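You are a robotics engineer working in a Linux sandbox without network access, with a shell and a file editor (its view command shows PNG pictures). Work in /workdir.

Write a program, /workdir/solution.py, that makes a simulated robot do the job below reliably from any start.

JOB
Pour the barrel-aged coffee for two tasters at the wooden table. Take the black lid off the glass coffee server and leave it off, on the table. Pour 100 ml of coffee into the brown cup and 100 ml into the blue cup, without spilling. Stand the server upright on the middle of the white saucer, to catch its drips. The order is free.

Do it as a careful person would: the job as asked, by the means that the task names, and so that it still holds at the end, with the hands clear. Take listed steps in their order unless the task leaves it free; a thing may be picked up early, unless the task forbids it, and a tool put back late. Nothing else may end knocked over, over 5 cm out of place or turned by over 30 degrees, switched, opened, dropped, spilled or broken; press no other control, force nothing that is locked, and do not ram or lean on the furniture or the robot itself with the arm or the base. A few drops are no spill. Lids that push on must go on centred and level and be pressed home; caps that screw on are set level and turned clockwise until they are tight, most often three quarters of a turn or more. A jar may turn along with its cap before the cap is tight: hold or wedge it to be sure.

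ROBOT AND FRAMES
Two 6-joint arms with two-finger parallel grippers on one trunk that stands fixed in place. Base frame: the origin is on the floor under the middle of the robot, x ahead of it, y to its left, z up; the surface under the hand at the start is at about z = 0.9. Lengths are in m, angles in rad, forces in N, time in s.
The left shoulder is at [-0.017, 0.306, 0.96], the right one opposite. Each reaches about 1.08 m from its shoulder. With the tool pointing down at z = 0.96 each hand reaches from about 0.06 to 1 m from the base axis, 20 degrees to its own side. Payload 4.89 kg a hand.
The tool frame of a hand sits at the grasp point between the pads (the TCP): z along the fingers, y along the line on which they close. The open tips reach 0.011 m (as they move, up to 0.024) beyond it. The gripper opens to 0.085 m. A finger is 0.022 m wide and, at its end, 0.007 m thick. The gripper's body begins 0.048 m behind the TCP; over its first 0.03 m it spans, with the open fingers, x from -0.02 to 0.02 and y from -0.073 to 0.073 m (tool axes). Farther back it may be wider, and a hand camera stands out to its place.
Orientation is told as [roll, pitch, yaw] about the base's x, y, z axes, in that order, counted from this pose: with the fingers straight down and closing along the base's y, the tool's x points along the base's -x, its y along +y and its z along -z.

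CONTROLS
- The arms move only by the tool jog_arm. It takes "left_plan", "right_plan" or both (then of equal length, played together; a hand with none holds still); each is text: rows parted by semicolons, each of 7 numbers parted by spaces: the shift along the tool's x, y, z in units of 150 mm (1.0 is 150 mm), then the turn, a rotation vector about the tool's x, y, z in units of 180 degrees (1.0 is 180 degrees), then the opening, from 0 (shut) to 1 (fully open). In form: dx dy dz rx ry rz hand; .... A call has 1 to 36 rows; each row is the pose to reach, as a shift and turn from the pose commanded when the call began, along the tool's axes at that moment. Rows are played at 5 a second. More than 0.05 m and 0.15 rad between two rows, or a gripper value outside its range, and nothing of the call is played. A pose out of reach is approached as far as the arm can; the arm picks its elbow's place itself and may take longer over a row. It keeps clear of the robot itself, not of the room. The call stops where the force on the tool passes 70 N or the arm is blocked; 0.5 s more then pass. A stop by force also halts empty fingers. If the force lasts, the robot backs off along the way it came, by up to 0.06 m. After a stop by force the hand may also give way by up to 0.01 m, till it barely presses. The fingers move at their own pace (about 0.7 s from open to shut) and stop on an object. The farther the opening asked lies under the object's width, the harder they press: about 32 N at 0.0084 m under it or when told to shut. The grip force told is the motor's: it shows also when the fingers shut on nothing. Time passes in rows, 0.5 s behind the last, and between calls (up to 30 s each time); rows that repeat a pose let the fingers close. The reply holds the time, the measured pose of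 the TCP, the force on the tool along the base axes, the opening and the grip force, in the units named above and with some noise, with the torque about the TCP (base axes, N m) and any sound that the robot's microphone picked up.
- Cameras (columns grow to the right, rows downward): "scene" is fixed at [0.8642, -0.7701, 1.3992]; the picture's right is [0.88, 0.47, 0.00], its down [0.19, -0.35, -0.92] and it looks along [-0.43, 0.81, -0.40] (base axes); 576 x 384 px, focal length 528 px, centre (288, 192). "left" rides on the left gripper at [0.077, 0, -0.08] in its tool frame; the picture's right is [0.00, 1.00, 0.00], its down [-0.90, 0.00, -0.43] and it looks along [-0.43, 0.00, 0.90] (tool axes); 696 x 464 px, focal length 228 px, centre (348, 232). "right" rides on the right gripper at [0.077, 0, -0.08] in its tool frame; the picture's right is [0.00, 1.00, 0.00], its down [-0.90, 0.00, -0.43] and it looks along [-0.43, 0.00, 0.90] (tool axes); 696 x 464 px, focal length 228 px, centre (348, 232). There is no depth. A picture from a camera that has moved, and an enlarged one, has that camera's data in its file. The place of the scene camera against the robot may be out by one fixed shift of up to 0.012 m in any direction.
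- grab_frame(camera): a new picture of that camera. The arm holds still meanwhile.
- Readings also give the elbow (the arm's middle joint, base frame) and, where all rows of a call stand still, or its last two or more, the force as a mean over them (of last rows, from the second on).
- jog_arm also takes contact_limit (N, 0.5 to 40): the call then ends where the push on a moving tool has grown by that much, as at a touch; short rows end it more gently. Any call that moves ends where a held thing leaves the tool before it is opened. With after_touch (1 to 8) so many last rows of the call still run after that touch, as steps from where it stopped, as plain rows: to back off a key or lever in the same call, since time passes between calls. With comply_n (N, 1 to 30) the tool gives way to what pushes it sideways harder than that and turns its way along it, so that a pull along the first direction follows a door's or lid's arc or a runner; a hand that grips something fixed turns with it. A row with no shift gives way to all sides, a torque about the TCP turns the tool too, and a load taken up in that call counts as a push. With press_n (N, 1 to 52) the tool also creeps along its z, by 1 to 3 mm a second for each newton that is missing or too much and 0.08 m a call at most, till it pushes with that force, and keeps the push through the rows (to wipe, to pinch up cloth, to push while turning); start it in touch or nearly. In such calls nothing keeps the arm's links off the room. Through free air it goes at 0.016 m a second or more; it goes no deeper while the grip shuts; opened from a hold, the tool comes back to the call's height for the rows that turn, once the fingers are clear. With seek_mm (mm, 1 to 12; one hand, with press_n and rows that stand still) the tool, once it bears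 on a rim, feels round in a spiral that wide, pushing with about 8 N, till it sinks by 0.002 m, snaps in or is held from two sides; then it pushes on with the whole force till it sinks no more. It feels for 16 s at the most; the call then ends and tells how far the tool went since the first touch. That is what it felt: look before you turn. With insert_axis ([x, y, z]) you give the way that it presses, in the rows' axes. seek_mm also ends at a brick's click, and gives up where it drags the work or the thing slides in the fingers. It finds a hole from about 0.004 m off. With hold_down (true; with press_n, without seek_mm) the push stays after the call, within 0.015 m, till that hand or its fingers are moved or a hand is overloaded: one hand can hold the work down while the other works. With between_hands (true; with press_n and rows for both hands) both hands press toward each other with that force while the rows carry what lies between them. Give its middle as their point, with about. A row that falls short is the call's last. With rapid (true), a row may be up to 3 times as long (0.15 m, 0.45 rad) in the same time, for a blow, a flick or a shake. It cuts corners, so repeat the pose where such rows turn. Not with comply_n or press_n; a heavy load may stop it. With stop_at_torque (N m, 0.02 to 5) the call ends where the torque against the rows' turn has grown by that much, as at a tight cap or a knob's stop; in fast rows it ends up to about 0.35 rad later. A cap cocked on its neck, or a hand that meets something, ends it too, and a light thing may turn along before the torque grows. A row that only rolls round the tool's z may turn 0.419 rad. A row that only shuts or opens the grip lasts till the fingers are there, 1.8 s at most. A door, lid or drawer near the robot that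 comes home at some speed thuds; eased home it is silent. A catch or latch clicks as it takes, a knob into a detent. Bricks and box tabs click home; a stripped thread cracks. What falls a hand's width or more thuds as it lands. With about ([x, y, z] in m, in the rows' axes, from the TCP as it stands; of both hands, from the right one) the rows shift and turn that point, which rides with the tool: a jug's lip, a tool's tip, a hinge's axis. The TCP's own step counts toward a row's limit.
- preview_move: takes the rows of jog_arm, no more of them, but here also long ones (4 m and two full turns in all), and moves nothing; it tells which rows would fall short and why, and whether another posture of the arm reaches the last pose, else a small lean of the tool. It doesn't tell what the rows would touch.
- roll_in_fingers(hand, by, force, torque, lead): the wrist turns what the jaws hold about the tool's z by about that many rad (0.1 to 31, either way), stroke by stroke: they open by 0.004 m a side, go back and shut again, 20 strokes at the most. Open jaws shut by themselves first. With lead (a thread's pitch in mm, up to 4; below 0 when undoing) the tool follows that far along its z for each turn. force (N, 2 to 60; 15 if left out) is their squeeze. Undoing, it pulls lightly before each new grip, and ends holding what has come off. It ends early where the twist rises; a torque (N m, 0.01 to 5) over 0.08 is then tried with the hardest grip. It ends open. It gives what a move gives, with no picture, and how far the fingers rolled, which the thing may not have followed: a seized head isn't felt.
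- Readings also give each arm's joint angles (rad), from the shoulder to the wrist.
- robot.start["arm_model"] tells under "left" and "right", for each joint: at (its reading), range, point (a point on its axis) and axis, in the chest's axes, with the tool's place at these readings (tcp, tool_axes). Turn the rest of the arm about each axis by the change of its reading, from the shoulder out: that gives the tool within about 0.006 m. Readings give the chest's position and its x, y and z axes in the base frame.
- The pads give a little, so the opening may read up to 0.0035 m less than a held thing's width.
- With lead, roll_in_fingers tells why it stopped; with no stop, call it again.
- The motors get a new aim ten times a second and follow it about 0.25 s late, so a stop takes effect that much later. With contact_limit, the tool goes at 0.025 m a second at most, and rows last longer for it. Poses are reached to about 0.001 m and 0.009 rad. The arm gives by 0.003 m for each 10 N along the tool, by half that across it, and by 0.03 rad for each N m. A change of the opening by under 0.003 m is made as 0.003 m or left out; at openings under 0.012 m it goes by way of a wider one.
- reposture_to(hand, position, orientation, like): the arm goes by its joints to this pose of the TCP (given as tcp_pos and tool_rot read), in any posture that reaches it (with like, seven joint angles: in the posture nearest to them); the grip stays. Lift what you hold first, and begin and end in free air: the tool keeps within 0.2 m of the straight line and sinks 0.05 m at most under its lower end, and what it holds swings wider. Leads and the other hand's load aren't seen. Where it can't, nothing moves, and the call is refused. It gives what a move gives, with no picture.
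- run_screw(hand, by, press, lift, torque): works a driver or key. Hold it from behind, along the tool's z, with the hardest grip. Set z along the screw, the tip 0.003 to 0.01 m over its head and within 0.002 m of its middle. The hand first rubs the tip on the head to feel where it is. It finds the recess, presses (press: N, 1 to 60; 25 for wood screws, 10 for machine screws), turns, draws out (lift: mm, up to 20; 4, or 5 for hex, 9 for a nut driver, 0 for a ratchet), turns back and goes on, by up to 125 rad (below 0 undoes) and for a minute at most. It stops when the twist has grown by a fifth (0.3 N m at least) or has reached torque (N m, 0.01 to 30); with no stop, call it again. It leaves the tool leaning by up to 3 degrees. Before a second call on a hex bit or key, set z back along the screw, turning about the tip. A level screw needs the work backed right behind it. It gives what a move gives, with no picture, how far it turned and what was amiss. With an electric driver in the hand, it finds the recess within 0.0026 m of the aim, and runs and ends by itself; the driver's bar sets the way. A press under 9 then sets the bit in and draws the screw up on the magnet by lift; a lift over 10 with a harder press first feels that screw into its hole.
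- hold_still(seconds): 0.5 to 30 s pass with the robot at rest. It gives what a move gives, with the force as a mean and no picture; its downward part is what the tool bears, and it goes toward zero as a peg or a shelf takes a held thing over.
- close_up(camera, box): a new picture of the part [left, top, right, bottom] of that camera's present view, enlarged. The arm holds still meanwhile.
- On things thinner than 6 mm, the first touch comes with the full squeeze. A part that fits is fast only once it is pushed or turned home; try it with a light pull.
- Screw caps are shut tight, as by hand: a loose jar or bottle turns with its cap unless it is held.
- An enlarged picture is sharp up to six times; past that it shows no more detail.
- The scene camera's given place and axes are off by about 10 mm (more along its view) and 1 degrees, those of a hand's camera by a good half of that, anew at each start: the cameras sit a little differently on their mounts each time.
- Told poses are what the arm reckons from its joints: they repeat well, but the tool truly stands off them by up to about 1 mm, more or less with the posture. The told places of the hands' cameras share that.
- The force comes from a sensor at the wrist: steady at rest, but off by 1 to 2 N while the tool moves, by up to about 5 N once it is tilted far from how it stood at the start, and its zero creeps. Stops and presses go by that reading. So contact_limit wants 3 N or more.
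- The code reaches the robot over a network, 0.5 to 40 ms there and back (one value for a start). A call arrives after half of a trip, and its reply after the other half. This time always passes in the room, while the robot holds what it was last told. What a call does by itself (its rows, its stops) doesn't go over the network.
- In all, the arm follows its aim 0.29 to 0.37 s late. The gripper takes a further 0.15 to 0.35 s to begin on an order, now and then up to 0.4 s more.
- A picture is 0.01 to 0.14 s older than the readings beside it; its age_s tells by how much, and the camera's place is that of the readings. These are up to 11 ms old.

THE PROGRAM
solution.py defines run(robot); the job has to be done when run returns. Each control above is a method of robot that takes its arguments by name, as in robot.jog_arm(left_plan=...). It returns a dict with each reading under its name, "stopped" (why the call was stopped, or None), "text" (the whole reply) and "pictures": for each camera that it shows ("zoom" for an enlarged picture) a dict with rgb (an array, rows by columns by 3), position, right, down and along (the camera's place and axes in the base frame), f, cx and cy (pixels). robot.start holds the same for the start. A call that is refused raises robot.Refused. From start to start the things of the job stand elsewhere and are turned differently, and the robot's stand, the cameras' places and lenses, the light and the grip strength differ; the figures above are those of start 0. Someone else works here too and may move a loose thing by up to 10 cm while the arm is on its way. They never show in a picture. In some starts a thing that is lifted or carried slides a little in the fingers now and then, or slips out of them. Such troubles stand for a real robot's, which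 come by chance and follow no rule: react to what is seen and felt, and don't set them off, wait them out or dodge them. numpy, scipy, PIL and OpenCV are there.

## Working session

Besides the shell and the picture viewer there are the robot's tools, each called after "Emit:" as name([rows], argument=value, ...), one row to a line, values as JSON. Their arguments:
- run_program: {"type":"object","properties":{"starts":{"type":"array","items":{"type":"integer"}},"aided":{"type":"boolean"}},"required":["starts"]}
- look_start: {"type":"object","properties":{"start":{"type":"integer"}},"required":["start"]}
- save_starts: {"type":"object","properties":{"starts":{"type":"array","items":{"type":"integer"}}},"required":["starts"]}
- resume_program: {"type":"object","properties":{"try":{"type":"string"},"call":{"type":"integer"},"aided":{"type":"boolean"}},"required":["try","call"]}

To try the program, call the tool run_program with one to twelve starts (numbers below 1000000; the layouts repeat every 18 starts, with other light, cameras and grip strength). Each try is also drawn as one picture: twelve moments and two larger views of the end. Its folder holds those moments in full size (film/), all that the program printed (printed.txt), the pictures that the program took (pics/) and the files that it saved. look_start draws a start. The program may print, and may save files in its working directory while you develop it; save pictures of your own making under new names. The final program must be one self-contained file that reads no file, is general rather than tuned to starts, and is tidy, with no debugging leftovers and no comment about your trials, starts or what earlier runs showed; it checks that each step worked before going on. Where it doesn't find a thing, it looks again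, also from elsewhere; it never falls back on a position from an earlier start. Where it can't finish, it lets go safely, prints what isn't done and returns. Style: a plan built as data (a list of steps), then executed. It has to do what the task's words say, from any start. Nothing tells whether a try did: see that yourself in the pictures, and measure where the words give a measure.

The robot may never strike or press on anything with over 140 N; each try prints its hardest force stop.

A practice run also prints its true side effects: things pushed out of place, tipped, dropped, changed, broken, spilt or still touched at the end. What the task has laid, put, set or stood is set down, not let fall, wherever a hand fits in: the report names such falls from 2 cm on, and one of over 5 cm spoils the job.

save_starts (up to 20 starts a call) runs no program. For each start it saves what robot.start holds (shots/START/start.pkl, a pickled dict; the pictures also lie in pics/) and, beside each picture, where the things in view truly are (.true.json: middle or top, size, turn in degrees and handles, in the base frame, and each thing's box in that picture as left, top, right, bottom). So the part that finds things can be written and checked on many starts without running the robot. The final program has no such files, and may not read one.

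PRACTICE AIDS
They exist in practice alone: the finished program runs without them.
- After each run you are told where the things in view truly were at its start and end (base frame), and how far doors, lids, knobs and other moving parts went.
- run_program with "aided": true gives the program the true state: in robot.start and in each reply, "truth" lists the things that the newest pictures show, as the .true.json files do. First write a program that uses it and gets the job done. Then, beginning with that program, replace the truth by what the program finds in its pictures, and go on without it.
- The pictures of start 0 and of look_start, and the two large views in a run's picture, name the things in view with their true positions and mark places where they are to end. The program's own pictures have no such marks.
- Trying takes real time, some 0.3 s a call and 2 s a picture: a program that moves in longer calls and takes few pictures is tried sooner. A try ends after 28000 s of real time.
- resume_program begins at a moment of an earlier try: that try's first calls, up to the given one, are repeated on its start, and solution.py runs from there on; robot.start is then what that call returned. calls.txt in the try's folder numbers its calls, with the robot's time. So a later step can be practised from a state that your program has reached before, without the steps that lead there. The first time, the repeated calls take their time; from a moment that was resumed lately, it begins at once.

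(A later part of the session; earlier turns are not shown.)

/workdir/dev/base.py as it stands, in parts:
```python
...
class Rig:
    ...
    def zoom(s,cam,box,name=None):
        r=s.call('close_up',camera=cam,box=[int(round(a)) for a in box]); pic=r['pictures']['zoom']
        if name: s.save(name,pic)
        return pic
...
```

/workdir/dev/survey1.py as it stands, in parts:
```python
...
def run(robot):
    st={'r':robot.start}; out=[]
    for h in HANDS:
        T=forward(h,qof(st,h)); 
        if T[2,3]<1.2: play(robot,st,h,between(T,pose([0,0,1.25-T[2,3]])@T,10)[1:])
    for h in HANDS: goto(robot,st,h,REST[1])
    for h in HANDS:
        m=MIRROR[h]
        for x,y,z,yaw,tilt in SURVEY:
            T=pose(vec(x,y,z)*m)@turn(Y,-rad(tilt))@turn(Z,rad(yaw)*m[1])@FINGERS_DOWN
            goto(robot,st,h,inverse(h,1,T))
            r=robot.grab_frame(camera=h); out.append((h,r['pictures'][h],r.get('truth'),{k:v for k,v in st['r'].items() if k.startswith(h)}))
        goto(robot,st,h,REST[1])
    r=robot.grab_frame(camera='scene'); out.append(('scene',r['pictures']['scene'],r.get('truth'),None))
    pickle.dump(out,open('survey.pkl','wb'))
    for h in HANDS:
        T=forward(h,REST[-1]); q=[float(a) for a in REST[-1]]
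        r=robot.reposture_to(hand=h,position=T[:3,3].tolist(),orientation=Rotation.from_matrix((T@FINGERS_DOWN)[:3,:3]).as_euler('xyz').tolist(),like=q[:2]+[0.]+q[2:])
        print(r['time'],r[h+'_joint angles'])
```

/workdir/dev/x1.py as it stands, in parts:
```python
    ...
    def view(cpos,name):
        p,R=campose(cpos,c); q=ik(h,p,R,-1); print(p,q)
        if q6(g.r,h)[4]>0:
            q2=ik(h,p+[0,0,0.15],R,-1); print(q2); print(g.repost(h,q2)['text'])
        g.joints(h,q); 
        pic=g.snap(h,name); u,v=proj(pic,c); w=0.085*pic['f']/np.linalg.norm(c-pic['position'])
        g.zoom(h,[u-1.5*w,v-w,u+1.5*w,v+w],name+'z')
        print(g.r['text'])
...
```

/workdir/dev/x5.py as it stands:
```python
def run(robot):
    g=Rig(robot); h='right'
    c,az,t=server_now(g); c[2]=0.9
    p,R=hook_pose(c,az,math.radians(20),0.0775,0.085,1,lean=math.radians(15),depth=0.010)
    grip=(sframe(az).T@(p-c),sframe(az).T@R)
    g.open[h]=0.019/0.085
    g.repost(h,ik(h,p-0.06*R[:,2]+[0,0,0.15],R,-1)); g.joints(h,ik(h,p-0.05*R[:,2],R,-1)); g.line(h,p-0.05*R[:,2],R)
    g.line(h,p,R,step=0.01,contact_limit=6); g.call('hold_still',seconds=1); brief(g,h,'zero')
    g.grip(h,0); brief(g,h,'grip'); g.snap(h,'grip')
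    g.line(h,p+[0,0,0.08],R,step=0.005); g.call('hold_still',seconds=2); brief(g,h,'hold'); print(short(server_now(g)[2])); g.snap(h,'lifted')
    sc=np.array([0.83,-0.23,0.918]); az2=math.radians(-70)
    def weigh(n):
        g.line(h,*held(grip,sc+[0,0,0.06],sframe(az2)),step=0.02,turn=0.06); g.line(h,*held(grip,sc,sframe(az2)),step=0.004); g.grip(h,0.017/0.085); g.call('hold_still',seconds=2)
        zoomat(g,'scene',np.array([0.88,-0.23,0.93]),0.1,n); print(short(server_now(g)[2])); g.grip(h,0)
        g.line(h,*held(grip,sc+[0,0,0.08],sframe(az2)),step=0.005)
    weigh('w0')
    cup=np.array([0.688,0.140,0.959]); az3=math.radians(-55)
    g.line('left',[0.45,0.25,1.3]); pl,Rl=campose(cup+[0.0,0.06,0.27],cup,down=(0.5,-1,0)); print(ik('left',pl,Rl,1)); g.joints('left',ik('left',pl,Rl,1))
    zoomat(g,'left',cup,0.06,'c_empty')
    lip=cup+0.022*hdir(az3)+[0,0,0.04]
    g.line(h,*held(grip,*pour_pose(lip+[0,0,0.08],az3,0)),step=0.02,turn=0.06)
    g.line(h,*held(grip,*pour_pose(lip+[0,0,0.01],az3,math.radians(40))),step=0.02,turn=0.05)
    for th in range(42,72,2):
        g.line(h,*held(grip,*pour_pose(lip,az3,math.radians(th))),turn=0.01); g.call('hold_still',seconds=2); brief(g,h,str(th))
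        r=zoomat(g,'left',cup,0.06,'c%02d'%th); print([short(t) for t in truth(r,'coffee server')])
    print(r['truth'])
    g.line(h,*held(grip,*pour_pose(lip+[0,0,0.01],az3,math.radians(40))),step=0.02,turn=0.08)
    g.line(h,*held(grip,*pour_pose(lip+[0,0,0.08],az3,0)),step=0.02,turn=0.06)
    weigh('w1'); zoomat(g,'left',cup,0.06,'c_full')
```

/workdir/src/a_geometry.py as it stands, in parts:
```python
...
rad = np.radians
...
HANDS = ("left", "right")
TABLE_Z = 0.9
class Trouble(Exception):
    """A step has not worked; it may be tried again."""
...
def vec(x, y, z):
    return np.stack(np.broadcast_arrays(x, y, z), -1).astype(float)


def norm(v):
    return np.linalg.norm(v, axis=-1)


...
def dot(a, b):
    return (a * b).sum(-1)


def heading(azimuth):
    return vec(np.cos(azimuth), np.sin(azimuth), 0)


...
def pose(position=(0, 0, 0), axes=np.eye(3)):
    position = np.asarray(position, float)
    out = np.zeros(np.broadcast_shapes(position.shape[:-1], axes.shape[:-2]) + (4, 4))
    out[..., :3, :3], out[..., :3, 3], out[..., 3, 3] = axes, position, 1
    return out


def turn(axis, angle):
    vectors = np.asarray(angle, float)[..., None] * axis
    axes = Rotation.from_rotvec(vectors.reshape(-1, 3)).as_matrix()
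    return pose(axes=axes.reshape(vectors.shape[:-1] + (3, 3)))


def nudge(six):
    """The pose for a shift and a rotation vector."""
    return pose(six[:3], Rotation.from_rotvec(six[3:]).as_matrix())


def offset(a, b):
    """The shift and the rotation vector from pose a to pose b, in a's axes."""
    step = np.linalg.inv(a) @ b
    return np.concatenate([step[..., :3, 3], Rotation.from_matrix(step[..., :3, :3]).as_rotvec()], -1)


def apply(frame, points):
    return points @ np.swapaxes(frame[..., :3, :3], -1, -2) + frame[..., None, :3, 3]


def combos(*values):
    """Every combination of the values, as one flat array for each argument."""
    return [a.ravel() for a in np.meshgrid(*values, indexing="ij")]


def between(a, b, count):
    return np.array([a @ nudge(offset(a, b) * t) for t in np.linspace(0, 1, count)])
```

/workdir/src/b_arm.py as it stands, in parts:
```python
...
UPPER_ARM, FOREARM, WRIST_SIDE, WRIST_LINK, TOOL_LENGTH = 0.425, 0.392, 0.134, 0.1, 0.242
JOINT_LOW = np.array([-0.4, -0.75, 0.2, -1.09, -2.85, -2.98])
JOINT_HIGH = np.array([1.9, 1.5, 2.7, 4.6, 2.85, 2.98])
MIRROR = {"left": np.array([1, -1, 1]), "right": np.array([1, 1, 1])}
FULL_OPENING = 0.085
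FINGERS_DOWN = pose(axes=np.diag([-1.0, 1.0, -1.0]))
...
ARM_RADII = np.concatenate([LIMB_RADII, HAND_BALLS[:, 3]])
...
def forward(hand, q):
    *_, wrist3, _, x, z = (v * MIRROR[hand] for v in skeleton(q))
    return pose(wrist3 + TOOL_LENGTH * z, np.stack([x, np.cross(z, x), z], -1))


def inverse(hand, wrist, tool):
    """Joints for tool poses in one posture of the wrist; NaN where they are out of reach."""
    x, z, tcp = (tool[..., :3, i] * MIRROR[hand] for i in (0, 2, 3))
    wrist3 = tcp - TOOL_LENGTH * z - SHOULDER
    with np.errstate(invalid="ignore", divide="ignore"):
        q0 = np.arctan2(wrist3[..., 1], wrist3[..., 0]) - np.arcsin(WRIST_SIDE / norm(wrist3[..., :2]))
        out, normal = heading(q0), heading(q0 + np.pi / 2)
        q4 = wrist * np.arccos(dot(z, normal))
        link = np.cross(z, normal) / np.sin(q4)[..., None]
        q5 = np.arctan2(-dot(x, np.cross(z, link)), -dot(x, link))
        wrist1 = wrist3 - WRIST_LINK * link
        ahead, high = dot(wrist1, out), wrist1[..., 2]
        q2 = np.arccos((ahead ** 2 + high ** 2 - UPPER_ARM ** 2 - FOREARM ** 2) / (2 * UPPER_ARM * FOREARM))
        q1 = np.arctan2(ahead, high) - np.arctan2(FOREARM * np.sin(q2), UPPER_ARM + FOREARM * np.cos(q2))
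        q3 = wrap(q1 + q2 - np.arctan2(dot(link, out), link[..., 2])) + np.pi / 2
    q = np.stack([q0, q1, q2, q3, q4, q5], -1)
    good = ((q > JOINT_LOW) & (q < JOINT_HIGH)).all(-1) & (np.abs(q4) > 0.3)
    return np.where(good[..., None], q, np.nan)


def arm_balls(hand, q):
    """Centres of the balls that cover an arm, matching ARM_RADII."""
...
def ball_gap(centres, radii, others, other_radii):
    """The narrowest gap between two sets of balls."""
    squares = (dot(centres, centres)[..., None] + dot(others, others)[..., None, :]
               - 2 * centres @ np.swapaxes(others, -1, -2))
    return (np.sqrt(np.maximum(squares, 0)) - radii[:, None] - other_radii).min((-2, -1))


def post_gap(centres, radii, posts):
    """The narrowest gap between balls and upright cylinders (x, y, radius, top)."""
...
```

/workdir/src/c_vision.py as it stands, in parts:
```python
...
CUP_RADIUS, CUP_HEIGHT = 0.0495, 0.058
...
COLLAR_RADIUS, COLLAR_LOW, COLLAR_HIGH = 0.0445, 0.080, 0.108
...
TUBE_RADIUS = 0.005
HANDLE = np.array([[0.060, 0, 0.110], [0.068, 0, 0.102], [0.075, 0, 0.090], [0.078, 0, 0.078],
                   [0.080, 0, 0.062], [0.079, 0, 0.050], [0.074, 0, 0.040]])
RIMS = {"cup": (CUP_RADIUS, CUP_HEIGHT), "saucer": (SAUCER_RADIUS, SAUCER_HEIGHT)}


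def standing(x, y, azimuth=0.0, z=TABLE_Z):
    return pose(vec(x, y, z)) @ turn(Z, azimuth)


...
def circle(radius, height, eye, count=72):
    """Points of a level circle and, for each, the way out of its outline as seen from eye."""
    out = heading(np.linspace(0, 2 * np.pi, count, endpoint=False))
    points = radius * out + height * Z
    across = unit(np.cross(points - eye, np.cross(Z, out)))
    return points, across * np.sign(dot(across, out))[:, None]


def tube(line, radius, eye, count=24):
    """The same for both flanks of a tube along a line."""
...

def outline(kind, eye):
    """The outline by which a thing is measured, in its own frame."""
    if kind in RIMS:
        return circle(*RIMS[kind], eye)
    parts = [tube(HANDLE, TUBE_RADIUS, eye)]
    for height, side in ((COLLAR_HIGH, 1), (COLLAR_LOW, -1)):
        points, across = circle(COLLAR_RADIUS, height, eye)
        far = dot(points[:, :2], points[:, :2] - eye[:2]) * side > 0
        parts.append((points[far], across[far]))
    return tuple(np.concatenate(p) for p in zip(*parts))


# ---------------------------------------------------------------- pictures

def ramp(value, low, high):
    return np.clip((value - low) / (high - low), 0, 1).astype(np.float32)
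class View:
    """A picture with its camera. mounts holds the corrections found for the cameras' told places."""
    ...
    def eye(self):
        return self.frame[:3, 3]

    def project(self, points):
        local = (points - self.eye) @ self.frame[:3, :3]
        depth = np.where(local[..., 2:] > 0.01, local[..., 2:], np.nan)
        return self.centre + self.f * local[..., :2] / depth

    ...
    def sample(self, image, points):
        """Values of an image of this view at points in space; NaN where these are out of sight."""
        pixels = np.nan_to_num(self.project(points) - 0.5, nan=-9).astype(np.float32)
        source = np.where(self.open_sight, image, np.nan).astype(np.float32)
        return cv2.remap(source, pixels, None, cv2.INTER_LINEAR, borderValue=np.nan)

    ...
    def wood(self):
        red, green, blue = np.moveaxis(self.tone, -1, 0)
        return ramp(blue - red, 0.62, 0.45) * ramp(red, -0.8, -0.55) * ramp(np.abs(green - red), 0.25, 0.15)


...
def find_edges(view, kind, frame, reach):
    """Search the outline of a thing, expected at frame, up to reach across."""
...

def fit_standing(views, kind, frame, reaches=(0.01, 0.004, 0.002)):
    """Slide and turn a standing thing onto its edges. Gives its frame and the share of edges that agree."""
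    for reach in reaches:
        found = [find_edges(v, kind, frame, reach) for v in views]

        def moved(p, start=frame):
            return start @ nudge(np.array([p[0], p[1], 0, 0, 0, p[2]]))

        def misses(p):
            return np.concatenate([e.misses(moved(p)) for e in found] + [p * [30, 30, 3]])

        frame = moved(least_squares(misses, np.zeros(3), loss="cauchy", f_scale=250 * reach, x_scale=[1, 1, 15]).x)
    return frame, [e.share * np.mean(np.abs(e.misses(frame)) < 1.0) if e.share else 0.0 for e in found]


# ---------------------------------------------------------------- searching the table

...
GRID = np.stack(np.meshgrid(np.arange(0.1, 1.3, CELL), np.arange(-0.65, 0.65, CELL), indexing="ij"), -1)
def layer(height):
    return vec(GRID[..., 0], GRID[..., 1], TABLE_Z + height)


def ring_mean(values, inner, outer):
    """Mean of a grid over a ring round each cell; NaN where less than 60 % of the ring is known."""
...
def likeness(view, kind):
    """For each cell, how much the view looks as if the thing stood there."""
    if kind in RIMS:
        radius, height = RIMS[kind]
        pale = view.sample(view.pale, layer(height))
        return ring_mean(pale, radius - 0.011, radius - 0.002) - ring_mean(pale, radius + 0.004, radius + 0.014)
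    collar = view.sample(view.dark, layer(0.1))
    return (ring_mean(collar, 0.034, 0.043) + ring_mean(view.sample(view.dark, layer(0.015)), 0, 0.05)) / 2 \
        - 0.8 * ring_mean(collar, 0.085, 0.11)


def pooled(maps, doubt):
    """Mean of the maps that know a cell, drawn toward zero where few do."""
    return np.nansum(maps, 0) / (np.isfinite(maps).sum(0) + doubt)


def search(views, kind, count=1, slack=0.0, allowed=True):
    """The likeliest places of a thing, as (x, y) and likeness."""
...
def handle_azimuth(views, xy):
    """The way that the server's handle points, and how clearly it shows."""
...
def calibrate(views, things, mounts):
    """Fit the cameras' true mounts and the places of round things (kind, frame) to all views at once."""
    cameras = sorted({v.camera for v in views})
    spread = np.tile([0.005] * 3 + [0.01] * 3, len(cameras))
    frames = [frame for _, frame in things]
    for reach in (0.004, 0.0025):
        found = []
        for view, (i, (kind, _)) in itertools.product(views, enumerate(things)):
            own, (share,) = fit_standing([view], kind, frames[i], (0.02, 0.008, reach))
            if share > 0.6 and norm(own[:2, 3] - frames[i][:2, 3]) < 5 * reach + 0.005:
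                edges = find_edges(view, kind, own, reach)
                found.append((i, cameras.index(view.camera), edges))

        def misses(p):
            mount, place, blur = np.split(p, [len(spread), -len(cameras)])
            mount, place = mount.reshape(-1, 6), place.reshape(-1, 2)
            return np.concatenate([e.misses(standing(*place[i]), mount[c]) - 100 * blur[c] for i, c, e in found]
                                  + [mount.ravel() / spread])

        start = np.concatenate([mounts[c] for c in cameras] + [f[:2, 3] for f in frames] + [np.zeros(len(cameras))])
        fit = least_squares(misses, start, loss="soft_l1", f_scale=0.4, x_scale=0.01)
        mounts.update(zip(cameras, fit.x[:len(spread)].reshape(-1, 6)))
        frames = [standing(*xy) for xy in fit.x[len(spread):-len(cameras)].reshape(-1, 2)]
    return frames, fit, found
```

```bash
cd /workdir && python3 - <<'EOF'
s=open('src/c_vision.py').read()
a=s.index('def outline(kind, eye):'); b=s.index('# ---------------------------------------------------------------- pictures')
s=s[:a]+'''def outline(kind, eye):
    """The outline by which a thing is measured, in its own frame. Of an open server more edges show."""
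    if kind in RIMS:
        return circle(*RIMS[kind], eye)
    parts = [tube(HANDLE, TUBE_RADIUS, eye)]
    for height, side in ((COLLAR_HIGH, 1), (COLLAR_LOW, -1)):
        points, across = circle(COLLAR_RADIUS, height, eye)
        outer = dot(points[:, :2], points[:, :2] - eye[:2]) * side > 0
        parts.append((points[outer], across[outer]))
        if kind == "open server":
            parts.append((points[~outer], -across[~outer]))
    return tuple(np.concatenate(p) for p in zip(*parts))


'''+s[b:]
a=s.index('def fit_standing('); b=s.index('# ---------------------------------------------------------------- searching the table')
s=s[:a]+'''def fit_outline(views, kind, frame, reaches=(0.01, 0.004, 0.002), play=ON_TABLE):
    """Move a thing onto its edges. Gives its frame and, for the best view, the share of edges that agree."""
    free = play > 0
    for reach in reaches:
        found = [find_edges(v, kind, frame, reach) for v in views]

        def moved(p, start=frame):
            return start @ nudge(np.diag(play)[:, free] @ p)

        def misses(p):
            return np.concatenate([e.misses(moved(p)) for e in found] + [p])

        frame = moved(least_squares(misses, np.zeros(free.sum()), loss="cauchy", f_scale=250 * reach).x)
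    return frame, max(e.share * np.mean(np.abs(e.misses(frame)) < 1.0) if e.share else 0.0 for e in found)


def coffee_in(view, cup):
    """The millilitres in a cup, from how high the coffee reaches on its wall."""
    cup, share = fit_outline([view], "cup", cup, (0.006, 0.002, 0.001), RIM_PLAY)
    heights = np.arange(CUP_HEIGHT - 0.005, CUP_WALL[0, 0], -0.0001)
    radii = np.interp(heights, *CUP_WALL.T[:2])
    wall = cup[:3, 3] + heading(rad(np.arange(0, 360, 4)))[:, None] * radii[:, None] + heights[:, None] * Z
    rays = view.eye - wall
    exits = wall + rays * ((CUP_HEIGHT - heights) / rays[..., 2])[..., None]
    shade = view.sample(view.rgb[..., 1], wall)
    shade[norm(exits[..., :2] - cup[:2, 3]) > CUP_RADIUS - 0.005] = np.nan
    white = shade[:, :30].mean(1)
    usable = (white > 0.55 * view.wood_colour[1]) & (np.isfinite(shade).mean(1) > 0.7)
    if share < 0.4 or usable.sum() < 12:
        raise Trouble("the inside of the cup is not in sight")
    covered = shade[usable] < 0.4 * white[usable, None]
    level = np.median(np.where(covered.any(1), heights[covered.argmax(1)], 0))
    return float(np.interp(level, *CUP_WALL.T[::2]))


'''+s[b:]
s=s.replace('''RIMS = {"cup"''','''# Inside of a cup: height, radius and the millilitres up to that height.
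CUP_WALL = np.array([[0.008, 0.016, 0], [0.012, 0.025, 6], [0.02, 0.033, 28], [0.03, 0.039, 69], [0.04, 0.0425, 122],
                     [0.05, 0.045, 182], [0.058, 0.0465, 235]])
RIMS = {"cup"''')
s=s.replace('''

def standing(x''','''
# How far a fit may move a thing along and about its own axes.
ON_TABLE = np.array([0.03, 0.03, 0, 0, 0, 0.3])
IN_HAND = np.array([0.01, 0.005, 0.01, 0.05, 0.15, 0.05])
RIM_PLAY = np.array([0.03, 0.03, 0.005, 0, 0, 0])


def standing(x''',1)
s=s.replace('''own, (share,) = fit_standing([view]''','''own, share = fit_outline([view]''')
s=s.replace('''    return frames, fit, found
''','''

def spot(views, kind, allowed=True, height=TABLE_Z):
    """The frame of a thing that the views show within the allowed cells, or None."""
    best, best_score = None, 0.35
    for xy, score in search(views, kind, 4 if kind == "server" else 1, allowed=allowed):
        azimuth, clarity = handle_azimuth(views, xy) if kind == "server" else (0.0, score)
        if score > 0.25 and clarity > best_score:
            frame, share = fit_outline(views, kind, standing(*xy, azimuth, height))
            if share > 0.3:
                best, best_score = frame, clarity
    return best


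def find_bag(views):
    """Where the tall green coffee bag stands, or None: below its green, a column that hides the wood."""
    green = pooled([ring_mean(v.sample(v.green, layer(0.16)), 0, 0.04) for v in views], 0.15 * len(views))
    if green.max() < 0.08:
        return None
    solid = sum(pooled([ring_mean(1 - v.sample(v.wood, layer(height)), 0, 0.04) for v in views], 0.3)
                for height in (0.02, 0.06, 0.1, 0.14, 0.17))
    return GRID[np.unravel_index(np.argmax(solid * (green > 0.4 * green.max())), green.shape)]


def bare_table(views):
    """The cells where most views show bare wood."""
    return pooled([v.sample(v.wood, layer(0)) for v in views], 0.3) > 0.45


def cells_near(frame, distance):
    return norm(GRID - frame[:2, 3]) < distance
''')
s=s.replace('''    collar = view.sample(view.dark, layer(0.1))
''','''    if kind == "lid":
        dark = view.sample(view.dark, layer(0.015))
        return ring_mean(dark, 0, 0.036) - ring_mean(dark, 0.047, 0.06)
    collar = view.sample(view.dark, layer(0.1))
''')
open('src/c_vision.py','w').write(s.rstrip()+'\n\n\n')
s=open('src/b_arm.py').read()
s=s.replace('-2.85, -2.98])','-2.89, -2.98])').replace('2.85, 2.98])','2.89, 2.98])')
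s=s.replace('''    q = np.stack([q0, q1, q2, q3, q4, q5], -1)
    good = ((q > JOINT_LOW) & (q < JOINT_HIGH)).all(-1) & (np.abs(q4) > 0.3)
    return np.where(good[..., None], q, np.nan)
''','''    return within_range(np.stack([q0, q1, q2, q3, q4, q5], -1), wrist)
''')
s=s.replace('''def inverse(hand, wrist, tool):''','''def joint_room(q):
    """How far the joints are from their limits and from the wrist's singular posture."""
    return np.minimum(np.minimum(q - JOINT_LOW, JOINT_HIGH - q).min(-1), np.abs(q[..., 4]) - 0.25)


def within_range(q, wrist):
    return np.where(((joint_room(q) > 0) & (q[..., 4] * wrist > 0))[..., None], q, np.nan)


def inverse(hand, wrist, tool):''')
open('src/b_arm.py','w').write(s.rstrip()+'\n\n\n')
EOF
cat > src/d_body.py <<'EOF'
# ---------------------------------------------------------------- the robot's controls

ROW_UNITS = np.repeat([0.15, np.pi], 3)
BRISK, CALM, SLOW = np.array([0.035, 0.11]), np.array([0.02, 0.06]), np.array([0.005, 0.02])  # m and rad a row


def row_count(steps, pace):
    return np.maximum(norm(steps[..., :3]) / pace[0], norm(steps[..., 3:]) / pace[1])


class Body:
    """The robot in terms of poses, joints and views."""

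    def __init__(self, robot):
        self.robot, self.readings = robot, dict(robot.start)
        self.opening = {hand: min(self.width(hand), FULL_OPENING) for hand in HANDS}
        self.mounts = {hand: np.zeros(6) for hand in HANDS}
        self.wood_colour = {}

    def call(self, control, **arguments):
        try:
            reply = getattr(self.robot, control)(**arguments)
        except self.robot.Refused as refusal:
            raise Trouble(f"{control} was refused: {refusal}") from None
        self.readings.update(reply)
        return reply

    def joints(self, hand):
        return np.delete(self.readings[f"{hand}_joint angles"], 2)

    def wrist(self, hand):
        return 1 if self.joints(hand)[4] > 0 else -1

    def width(self, hand):
        return self.readings[f"{hand}_gripper_width"]

    def tool(self, hand):
        axes = Rotation.from_euler("xyz", self.readings[f"{hand}_tool_rot"]).as_matrix()
        return pose(self.readings[f"{hand}_tcp_pos"], axes) @ FINGERS_DOWN

    def jog(self, hand, steps, rest=2, touch=None):
        """Play steps from the commanded pose and rest at the last. Tells whether a touch ended them."""
        steps = np.concatenate([steps, np.repeat(steps[-1:], rest, 0)])
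        rows = np.column_stack([steps / ROW_UNITS, np.full(len(steps), self.opening[hand] / FULL_OPENING)])
        arguments = {f"{hand}_plan": ";".join(" ".join(f"{value:.5f}" for value in row) for row in rows)}
        if touch:
            arguments["contact_limit"] = touch
        stopped = self.call("jog_arm", **arguments)["stopped"]
        if stopped and not (touch and "as much as was asked" in stopped):
            raise Trouble(stopped)
        return bool(stopped)

    def follow(self, hand, path, pace, touch=None):
        """Move along a close chain of tool poses. Tells whether a touch ended the move."""
        length = np.concatenate([[0], np.cumsum(row_count(offset(path[:-1], path[1:]), pace))])
        marks = np.linspace(0, length[-1], int(length[-1]) + 2)[1:]
        index, part = np.divmod(np.interp(marks, length, np.arange(len(path))).clip(0, len(path) - 1.0001), 1)
        rows = np.array([path[i] @ nudge(offset(path[i], path[i + 1]) * t) for i, t in zip(index.astype(int), part)])
        for chunk in np.array_split(rows, math.ceil(len(rows) / 34)):
            if self.jog(hand, offset(self.tool(hand), chunk), touch=touch):
                return True
            if norm(offset(self.tool(hand), chunk[-1])[:3]) > 0.02:
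                raise Trouble(f"the {hand} arm fell short of its aim")
        return False

    def line(self, hand, target, pace=CALM, touch=None):
        return self.follow(hand, between(self.tool(hand), target, 8), pace, touch)

    def shift(self, hand, by, pace=CALM, touch=None):
        return self.line(hand, pose(by) @ self.tool(hand), pace, touch)

    def settle(self, hand, target):
        """Take out what a long move has left of error."""
        if row_count(offset(self.tool(hand), target), np.array([0.001, 0.012])) > 1:
            self.line(hand, target)

    def rise(self, hand, most, pace=CALM):
        """Go straight up, as far as the arm reaches."""
        heights = np.linspace(0, most, 11)[1:]
        q = inverse(hand, self.wrist(hand), pose(heights[:, None] * Z) @ self.tool(hand))
        reached = np.cumprod(np.isfinite(q[:, 0])).sum()
        if reached:
            self.shift(hand, heights[reached - 1] * Z, pace)

    def grip(self, hand, opening):
        """Move the fingers and give the width at which they end."""
        self.opening[hand] = opening
        self.jog(hand, np.zeros((1, 6)), rest=4)
        return self.width(hand)

    def reposture(self, hand, q):
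        tool = forward(hand, q)
        orientation = Rotation.from_matrix((tool @ FINGERS_DOWN)[:3, :3]).as_euler("xyz")
        self.call("reposture_to", hand=hand, position=tool[:3, 3].tolist(), orientation=orientation.tolist(),
                  like=np.insert(q, 2, 0).tolist())
        if np.abs(self.joints(hand) - q).max() > 0.2:
            raise Trouble(f"the {hand} wrist did not turn over")

    def look(self, hand):
        picture = self.call("grab_frame", camera=hand)["pictures"][hand]
        return View(hand, picture, self.mounts, self.width(hand), self.wood_colour.get(hand))

    def zoom(self, view, point, radius):
        """A new, enlarged picture of the surroundings of a point that a view shows."""
        half = np.array([1.5, 1]) * max(radius * view.f / norm(point - view.eye), 39)
        middle = np.clip(view.project(point), half, 2 * view.centre - half)
        box = np.concatenate([middle - half, middle + half]).round().astype(int).tolist()
        picture = self.call("close_up", camera=view.camera, box=box)["pictures"]["zoom"]
        return View(view.camera, picture, self.mounts, None, view.wood_colour)


EOF
cat > src/e_planning.py <<'EOF'
# ---------------------------------------------------------------- finding room and ways

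TABLE_POST = (10.2, 0.0, 10.0, TABLE_Z + 0.015)  # as high as the flat things on it
POLE_POST = (0.03, 0.0, 0.05, 2.0)
SERVER_BALLS = np.array([[*(0.045 * heading(a) + 0.018 * Z), 0.019] for a in rad(np.arange(0, 360, 45))]
                        + [[0, 0, 0.05, 0.052], [0, 0, 0.09, 0.047]])
ENOUGH, AMPLE = 0.008, 0.04  # gaps to plan with
LEVEL = pose(axes=np.array([[0.0, 0, 1], [0, -1, 0], [1, 0, 0]]))  # fingers along x, camera on top
LOOK_BACK = pose(axes=np.column_stack([Y, -Z, -X]))  # an upright camera that looks along -x
LIP = np.array([-0.052, 0, 0.119])
POUR_TILTS = rad([0, 25, 40, 50, 60, 70, 80, 92])
LIP_HEIGHTS = TABLE_Z + np.array([0.21, 0.18, 0.145, 0.12, 0.103, 0.093, 0.09, 0.09])
AZIMUTHS = rad(np.arange(0, 360, 10))


def other(hand):
    return HANDS[hand == "left"]


def up(height):
    return pose(height * Z)


def back(distance):
    return pose(-distance * Z)


def covering(hand, q, grip=None):
    """Centres and radii of the balls round an arm, and round the server if it is held with grip."""
    if grip is None:
        return arm_balls(hand, q), ARM_RADII
    server = apply(forward(hand, q) @ np.linalg.inv(grip), SERVER_BALLS[:, :3])
    return np.concatenate([arm_balls(hand, q), server], -2), np.concatenate([ARM_RADII, SERVER_BALLS[:, 3]])


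@dataclass
class Space:
    """What one arm has to keep clear of."""
    hand: str
    posts: np.ndarray
    centres: np.ndarray
    radii: np.ndarray
    spread: float = 0.0  # how much wider than shut its fingers stand

    def gap(self, q, grip=None):
        """The narrowest gap for each set of joints; -1 where they are out of reach."""
        reachable = np.isfinite(q[..., 0])
        gaps = np.full(reachable.shape, -1.0)
        if reachable.any():
            centres, radii = covering(self.hand, q[reachable], grip)
            radii = radii.copy()
            radii[len(ARM_RADII) - 5:len(ARM_RADII)] += self.spread
            gaps[reachable] = np.minimum.reduce([
                post_gap(centres[:, 1:], radii[1:], self.posts),
                ball_gap(centres, radii, self.centres, self.radii) - 0.015,
                ball_gap(centres[:, 27:], radii[27:], centres[:, :17], radii[:17]),
                ball_gap(centres[:, 19:27], radii[19:27], centres[:, :7], radii[:7])])
        return gaps

    def ease(self, q, grip=None):
        """Like gap, but also small where a joint is near its limit."""
        return np.fmin(self.gap(q, grip), ENOUGH + 0.12 * joint_room(q))

    def route(self, start, goal, joints, spread, grip=None):
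        """A clear chain of joints from start to goal, both given as parameters of the function joints."""
        end_gaps = self.gap(joints(np.array([start, goal])), grip)
        random = np.random.default_rng(0)

        def clear(a, b, margin):
            path = np.linspace(*np.broadcast_arrays(a, b), 30, axis=-2)
            needed = np.minimum.reduce([gap - 0.003 + 0.025 * norm((path - end) / spread)
                                        for gap, end in zip(end_gaps, (start, goal))])
            q = joints(path)
            smooth = (np.abs(np.diff(q, axis=-2)) < 0.5).all((-2, -1))
            return smooth & (self.gap(q, grip) > np.minimum(needed, margin)).all(-1)

        for margin, scale in ((0.035, 0.0), (0.035, 0.5), (0.03, 1.2), (0.012, 0.7), (0.012, 2.0)):
            count = 80 if scale else 1
            outs, ins = (end + scale * spread * random.normal(size=(count, len(start))) for end in (start, goal))
            outs, ins = outs[clear(start, outs, margin)], ins[clear(ins, goal, margin)]
            pairs = random.permutation(np.column_stack(combos(np.arange(len(outs)), np.arange(len(ins)))))[:200]
            ways = np.stack(np.broadcast_arrays(start, outs[pairs[:, 0]], ins[pairs[:, 1]], goal), 1)
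            ways = ways[clear(ways[:, 1], ways[:, 2], margin)]
            if len(ways):
                way = ways[np.argmin(norm(np.diff(ways, axis=1) / spread).sum(1))]
                return joints(np.concatenate([np.linspace(a, b, 30) for a, b in zip(way, way[1:])]))
        raise Trouble(f"no clear way for the {self.hand} arm")


@dataclass(frozen=True)
class Hold:
    """A way to hold the server: an arm, its wrist's posture and the tool's pose in the server's frame."""
    hand: str
    wrist: int
    grip: np.ndarray
    cost: float = 0.0

    def joints(self, frames, before=np.eye(4)):
        return inverse(self.hand, self.wrist, frames @ self.grip @ before)

    def ease_standing(self, space, frames):
        """How freely the hand comes to, and lifts, the server that stands at frames."""
        return space.ease(np.stack([self.joints(up(lift) @ frames, back(distance))
                                    for lift, distance in ((0, 0), (0, 0.05), (0.04, 0), (0.04, 0.05))])).min(0)

    def linked(self, frames, others):
        """Whether the wrist gets from each of frames to each of others without passing a limit."""
        steps = self.joints(frames)[..., None, :] - self.joints(others)
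        return (np.abs(steps[..., [3, 5]]) < 3).all(-1)


def hook_grip(side, pitch, slant):
    """One finger through the handle's loop and one outside it, coming from one side."""
    return (pose([0.0765, 0, 0.085]) @ turn(Y, -rad(12)) @ turn(Z, side * (np.pi / 2 + slant))
            @ turn(Y, pitch) @ LEVEL @ back(0.009))


def pinch_grip(tilt, roll):
    """The handle's flanks between the fingers, from above: enough to slide the server, not to lift it."""
    return pose([0.074, 0, 0.096]) @ turn(Y, tilt) @ FINGERS_DOWN @ turn(Z, roll) @ back(0.014)


HOOKS = [Hold(hand, wrist, hook_grip(side, rad(pitch), rad(slant)), 0.0004 * pitch + 0.0008 * slant)
         for hand, wrist, side, pitch, slant in itertools.product(HANDS, (1, -1), (1, -1), (16, 23, 30), (0, 14, 28))]
PINCHES = [Hold(hand, 1, pinch_grip(rad(tilt), roll), 0.0002 * abs(tilt))
           for hand, tilt, roll in itertools.product(HANDS, (-25, -12, 0, 12, 25), (0, np.pi))]


def pouring(cup, azimuth, tilt):
    """The server's frame while it pours into a cup, with its handle toward azimuth."""
    lip = vec(*cup[:2, 3], np.interp(tilt, POUR_TILTS, LIP_HEIGHTS)) + 0.02 * heading(azimuth)
    return pose(lip) @ turn(Z, azimuth) @ turn(Y, -np.asarray(tilt)) @ pose(-LIP)


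def viewpoints(point):
    """Camera poses that look at a point, and what each costs in the picture's worth."""
    azimuth, elevation, distance, roll = combos(rad(np.arange(0, 360, 20)), rad([36, 47, 58, 69]),
                                                [0.25, 0.33, 0.43, 0.55], rad([0, 90, 180, 270]))
    cameras = (pose(point) @ turn(Z, azimuth) @ turn(Y, -elevation) @ pose(distance[:, None] * X)
               @ LOOK_BACK @ turn(Z, roll))
    return cameras, 0.06 * distance + 0.03 * np.abs(elevation - rad(50))


EOF
```

```text
(no output)
```

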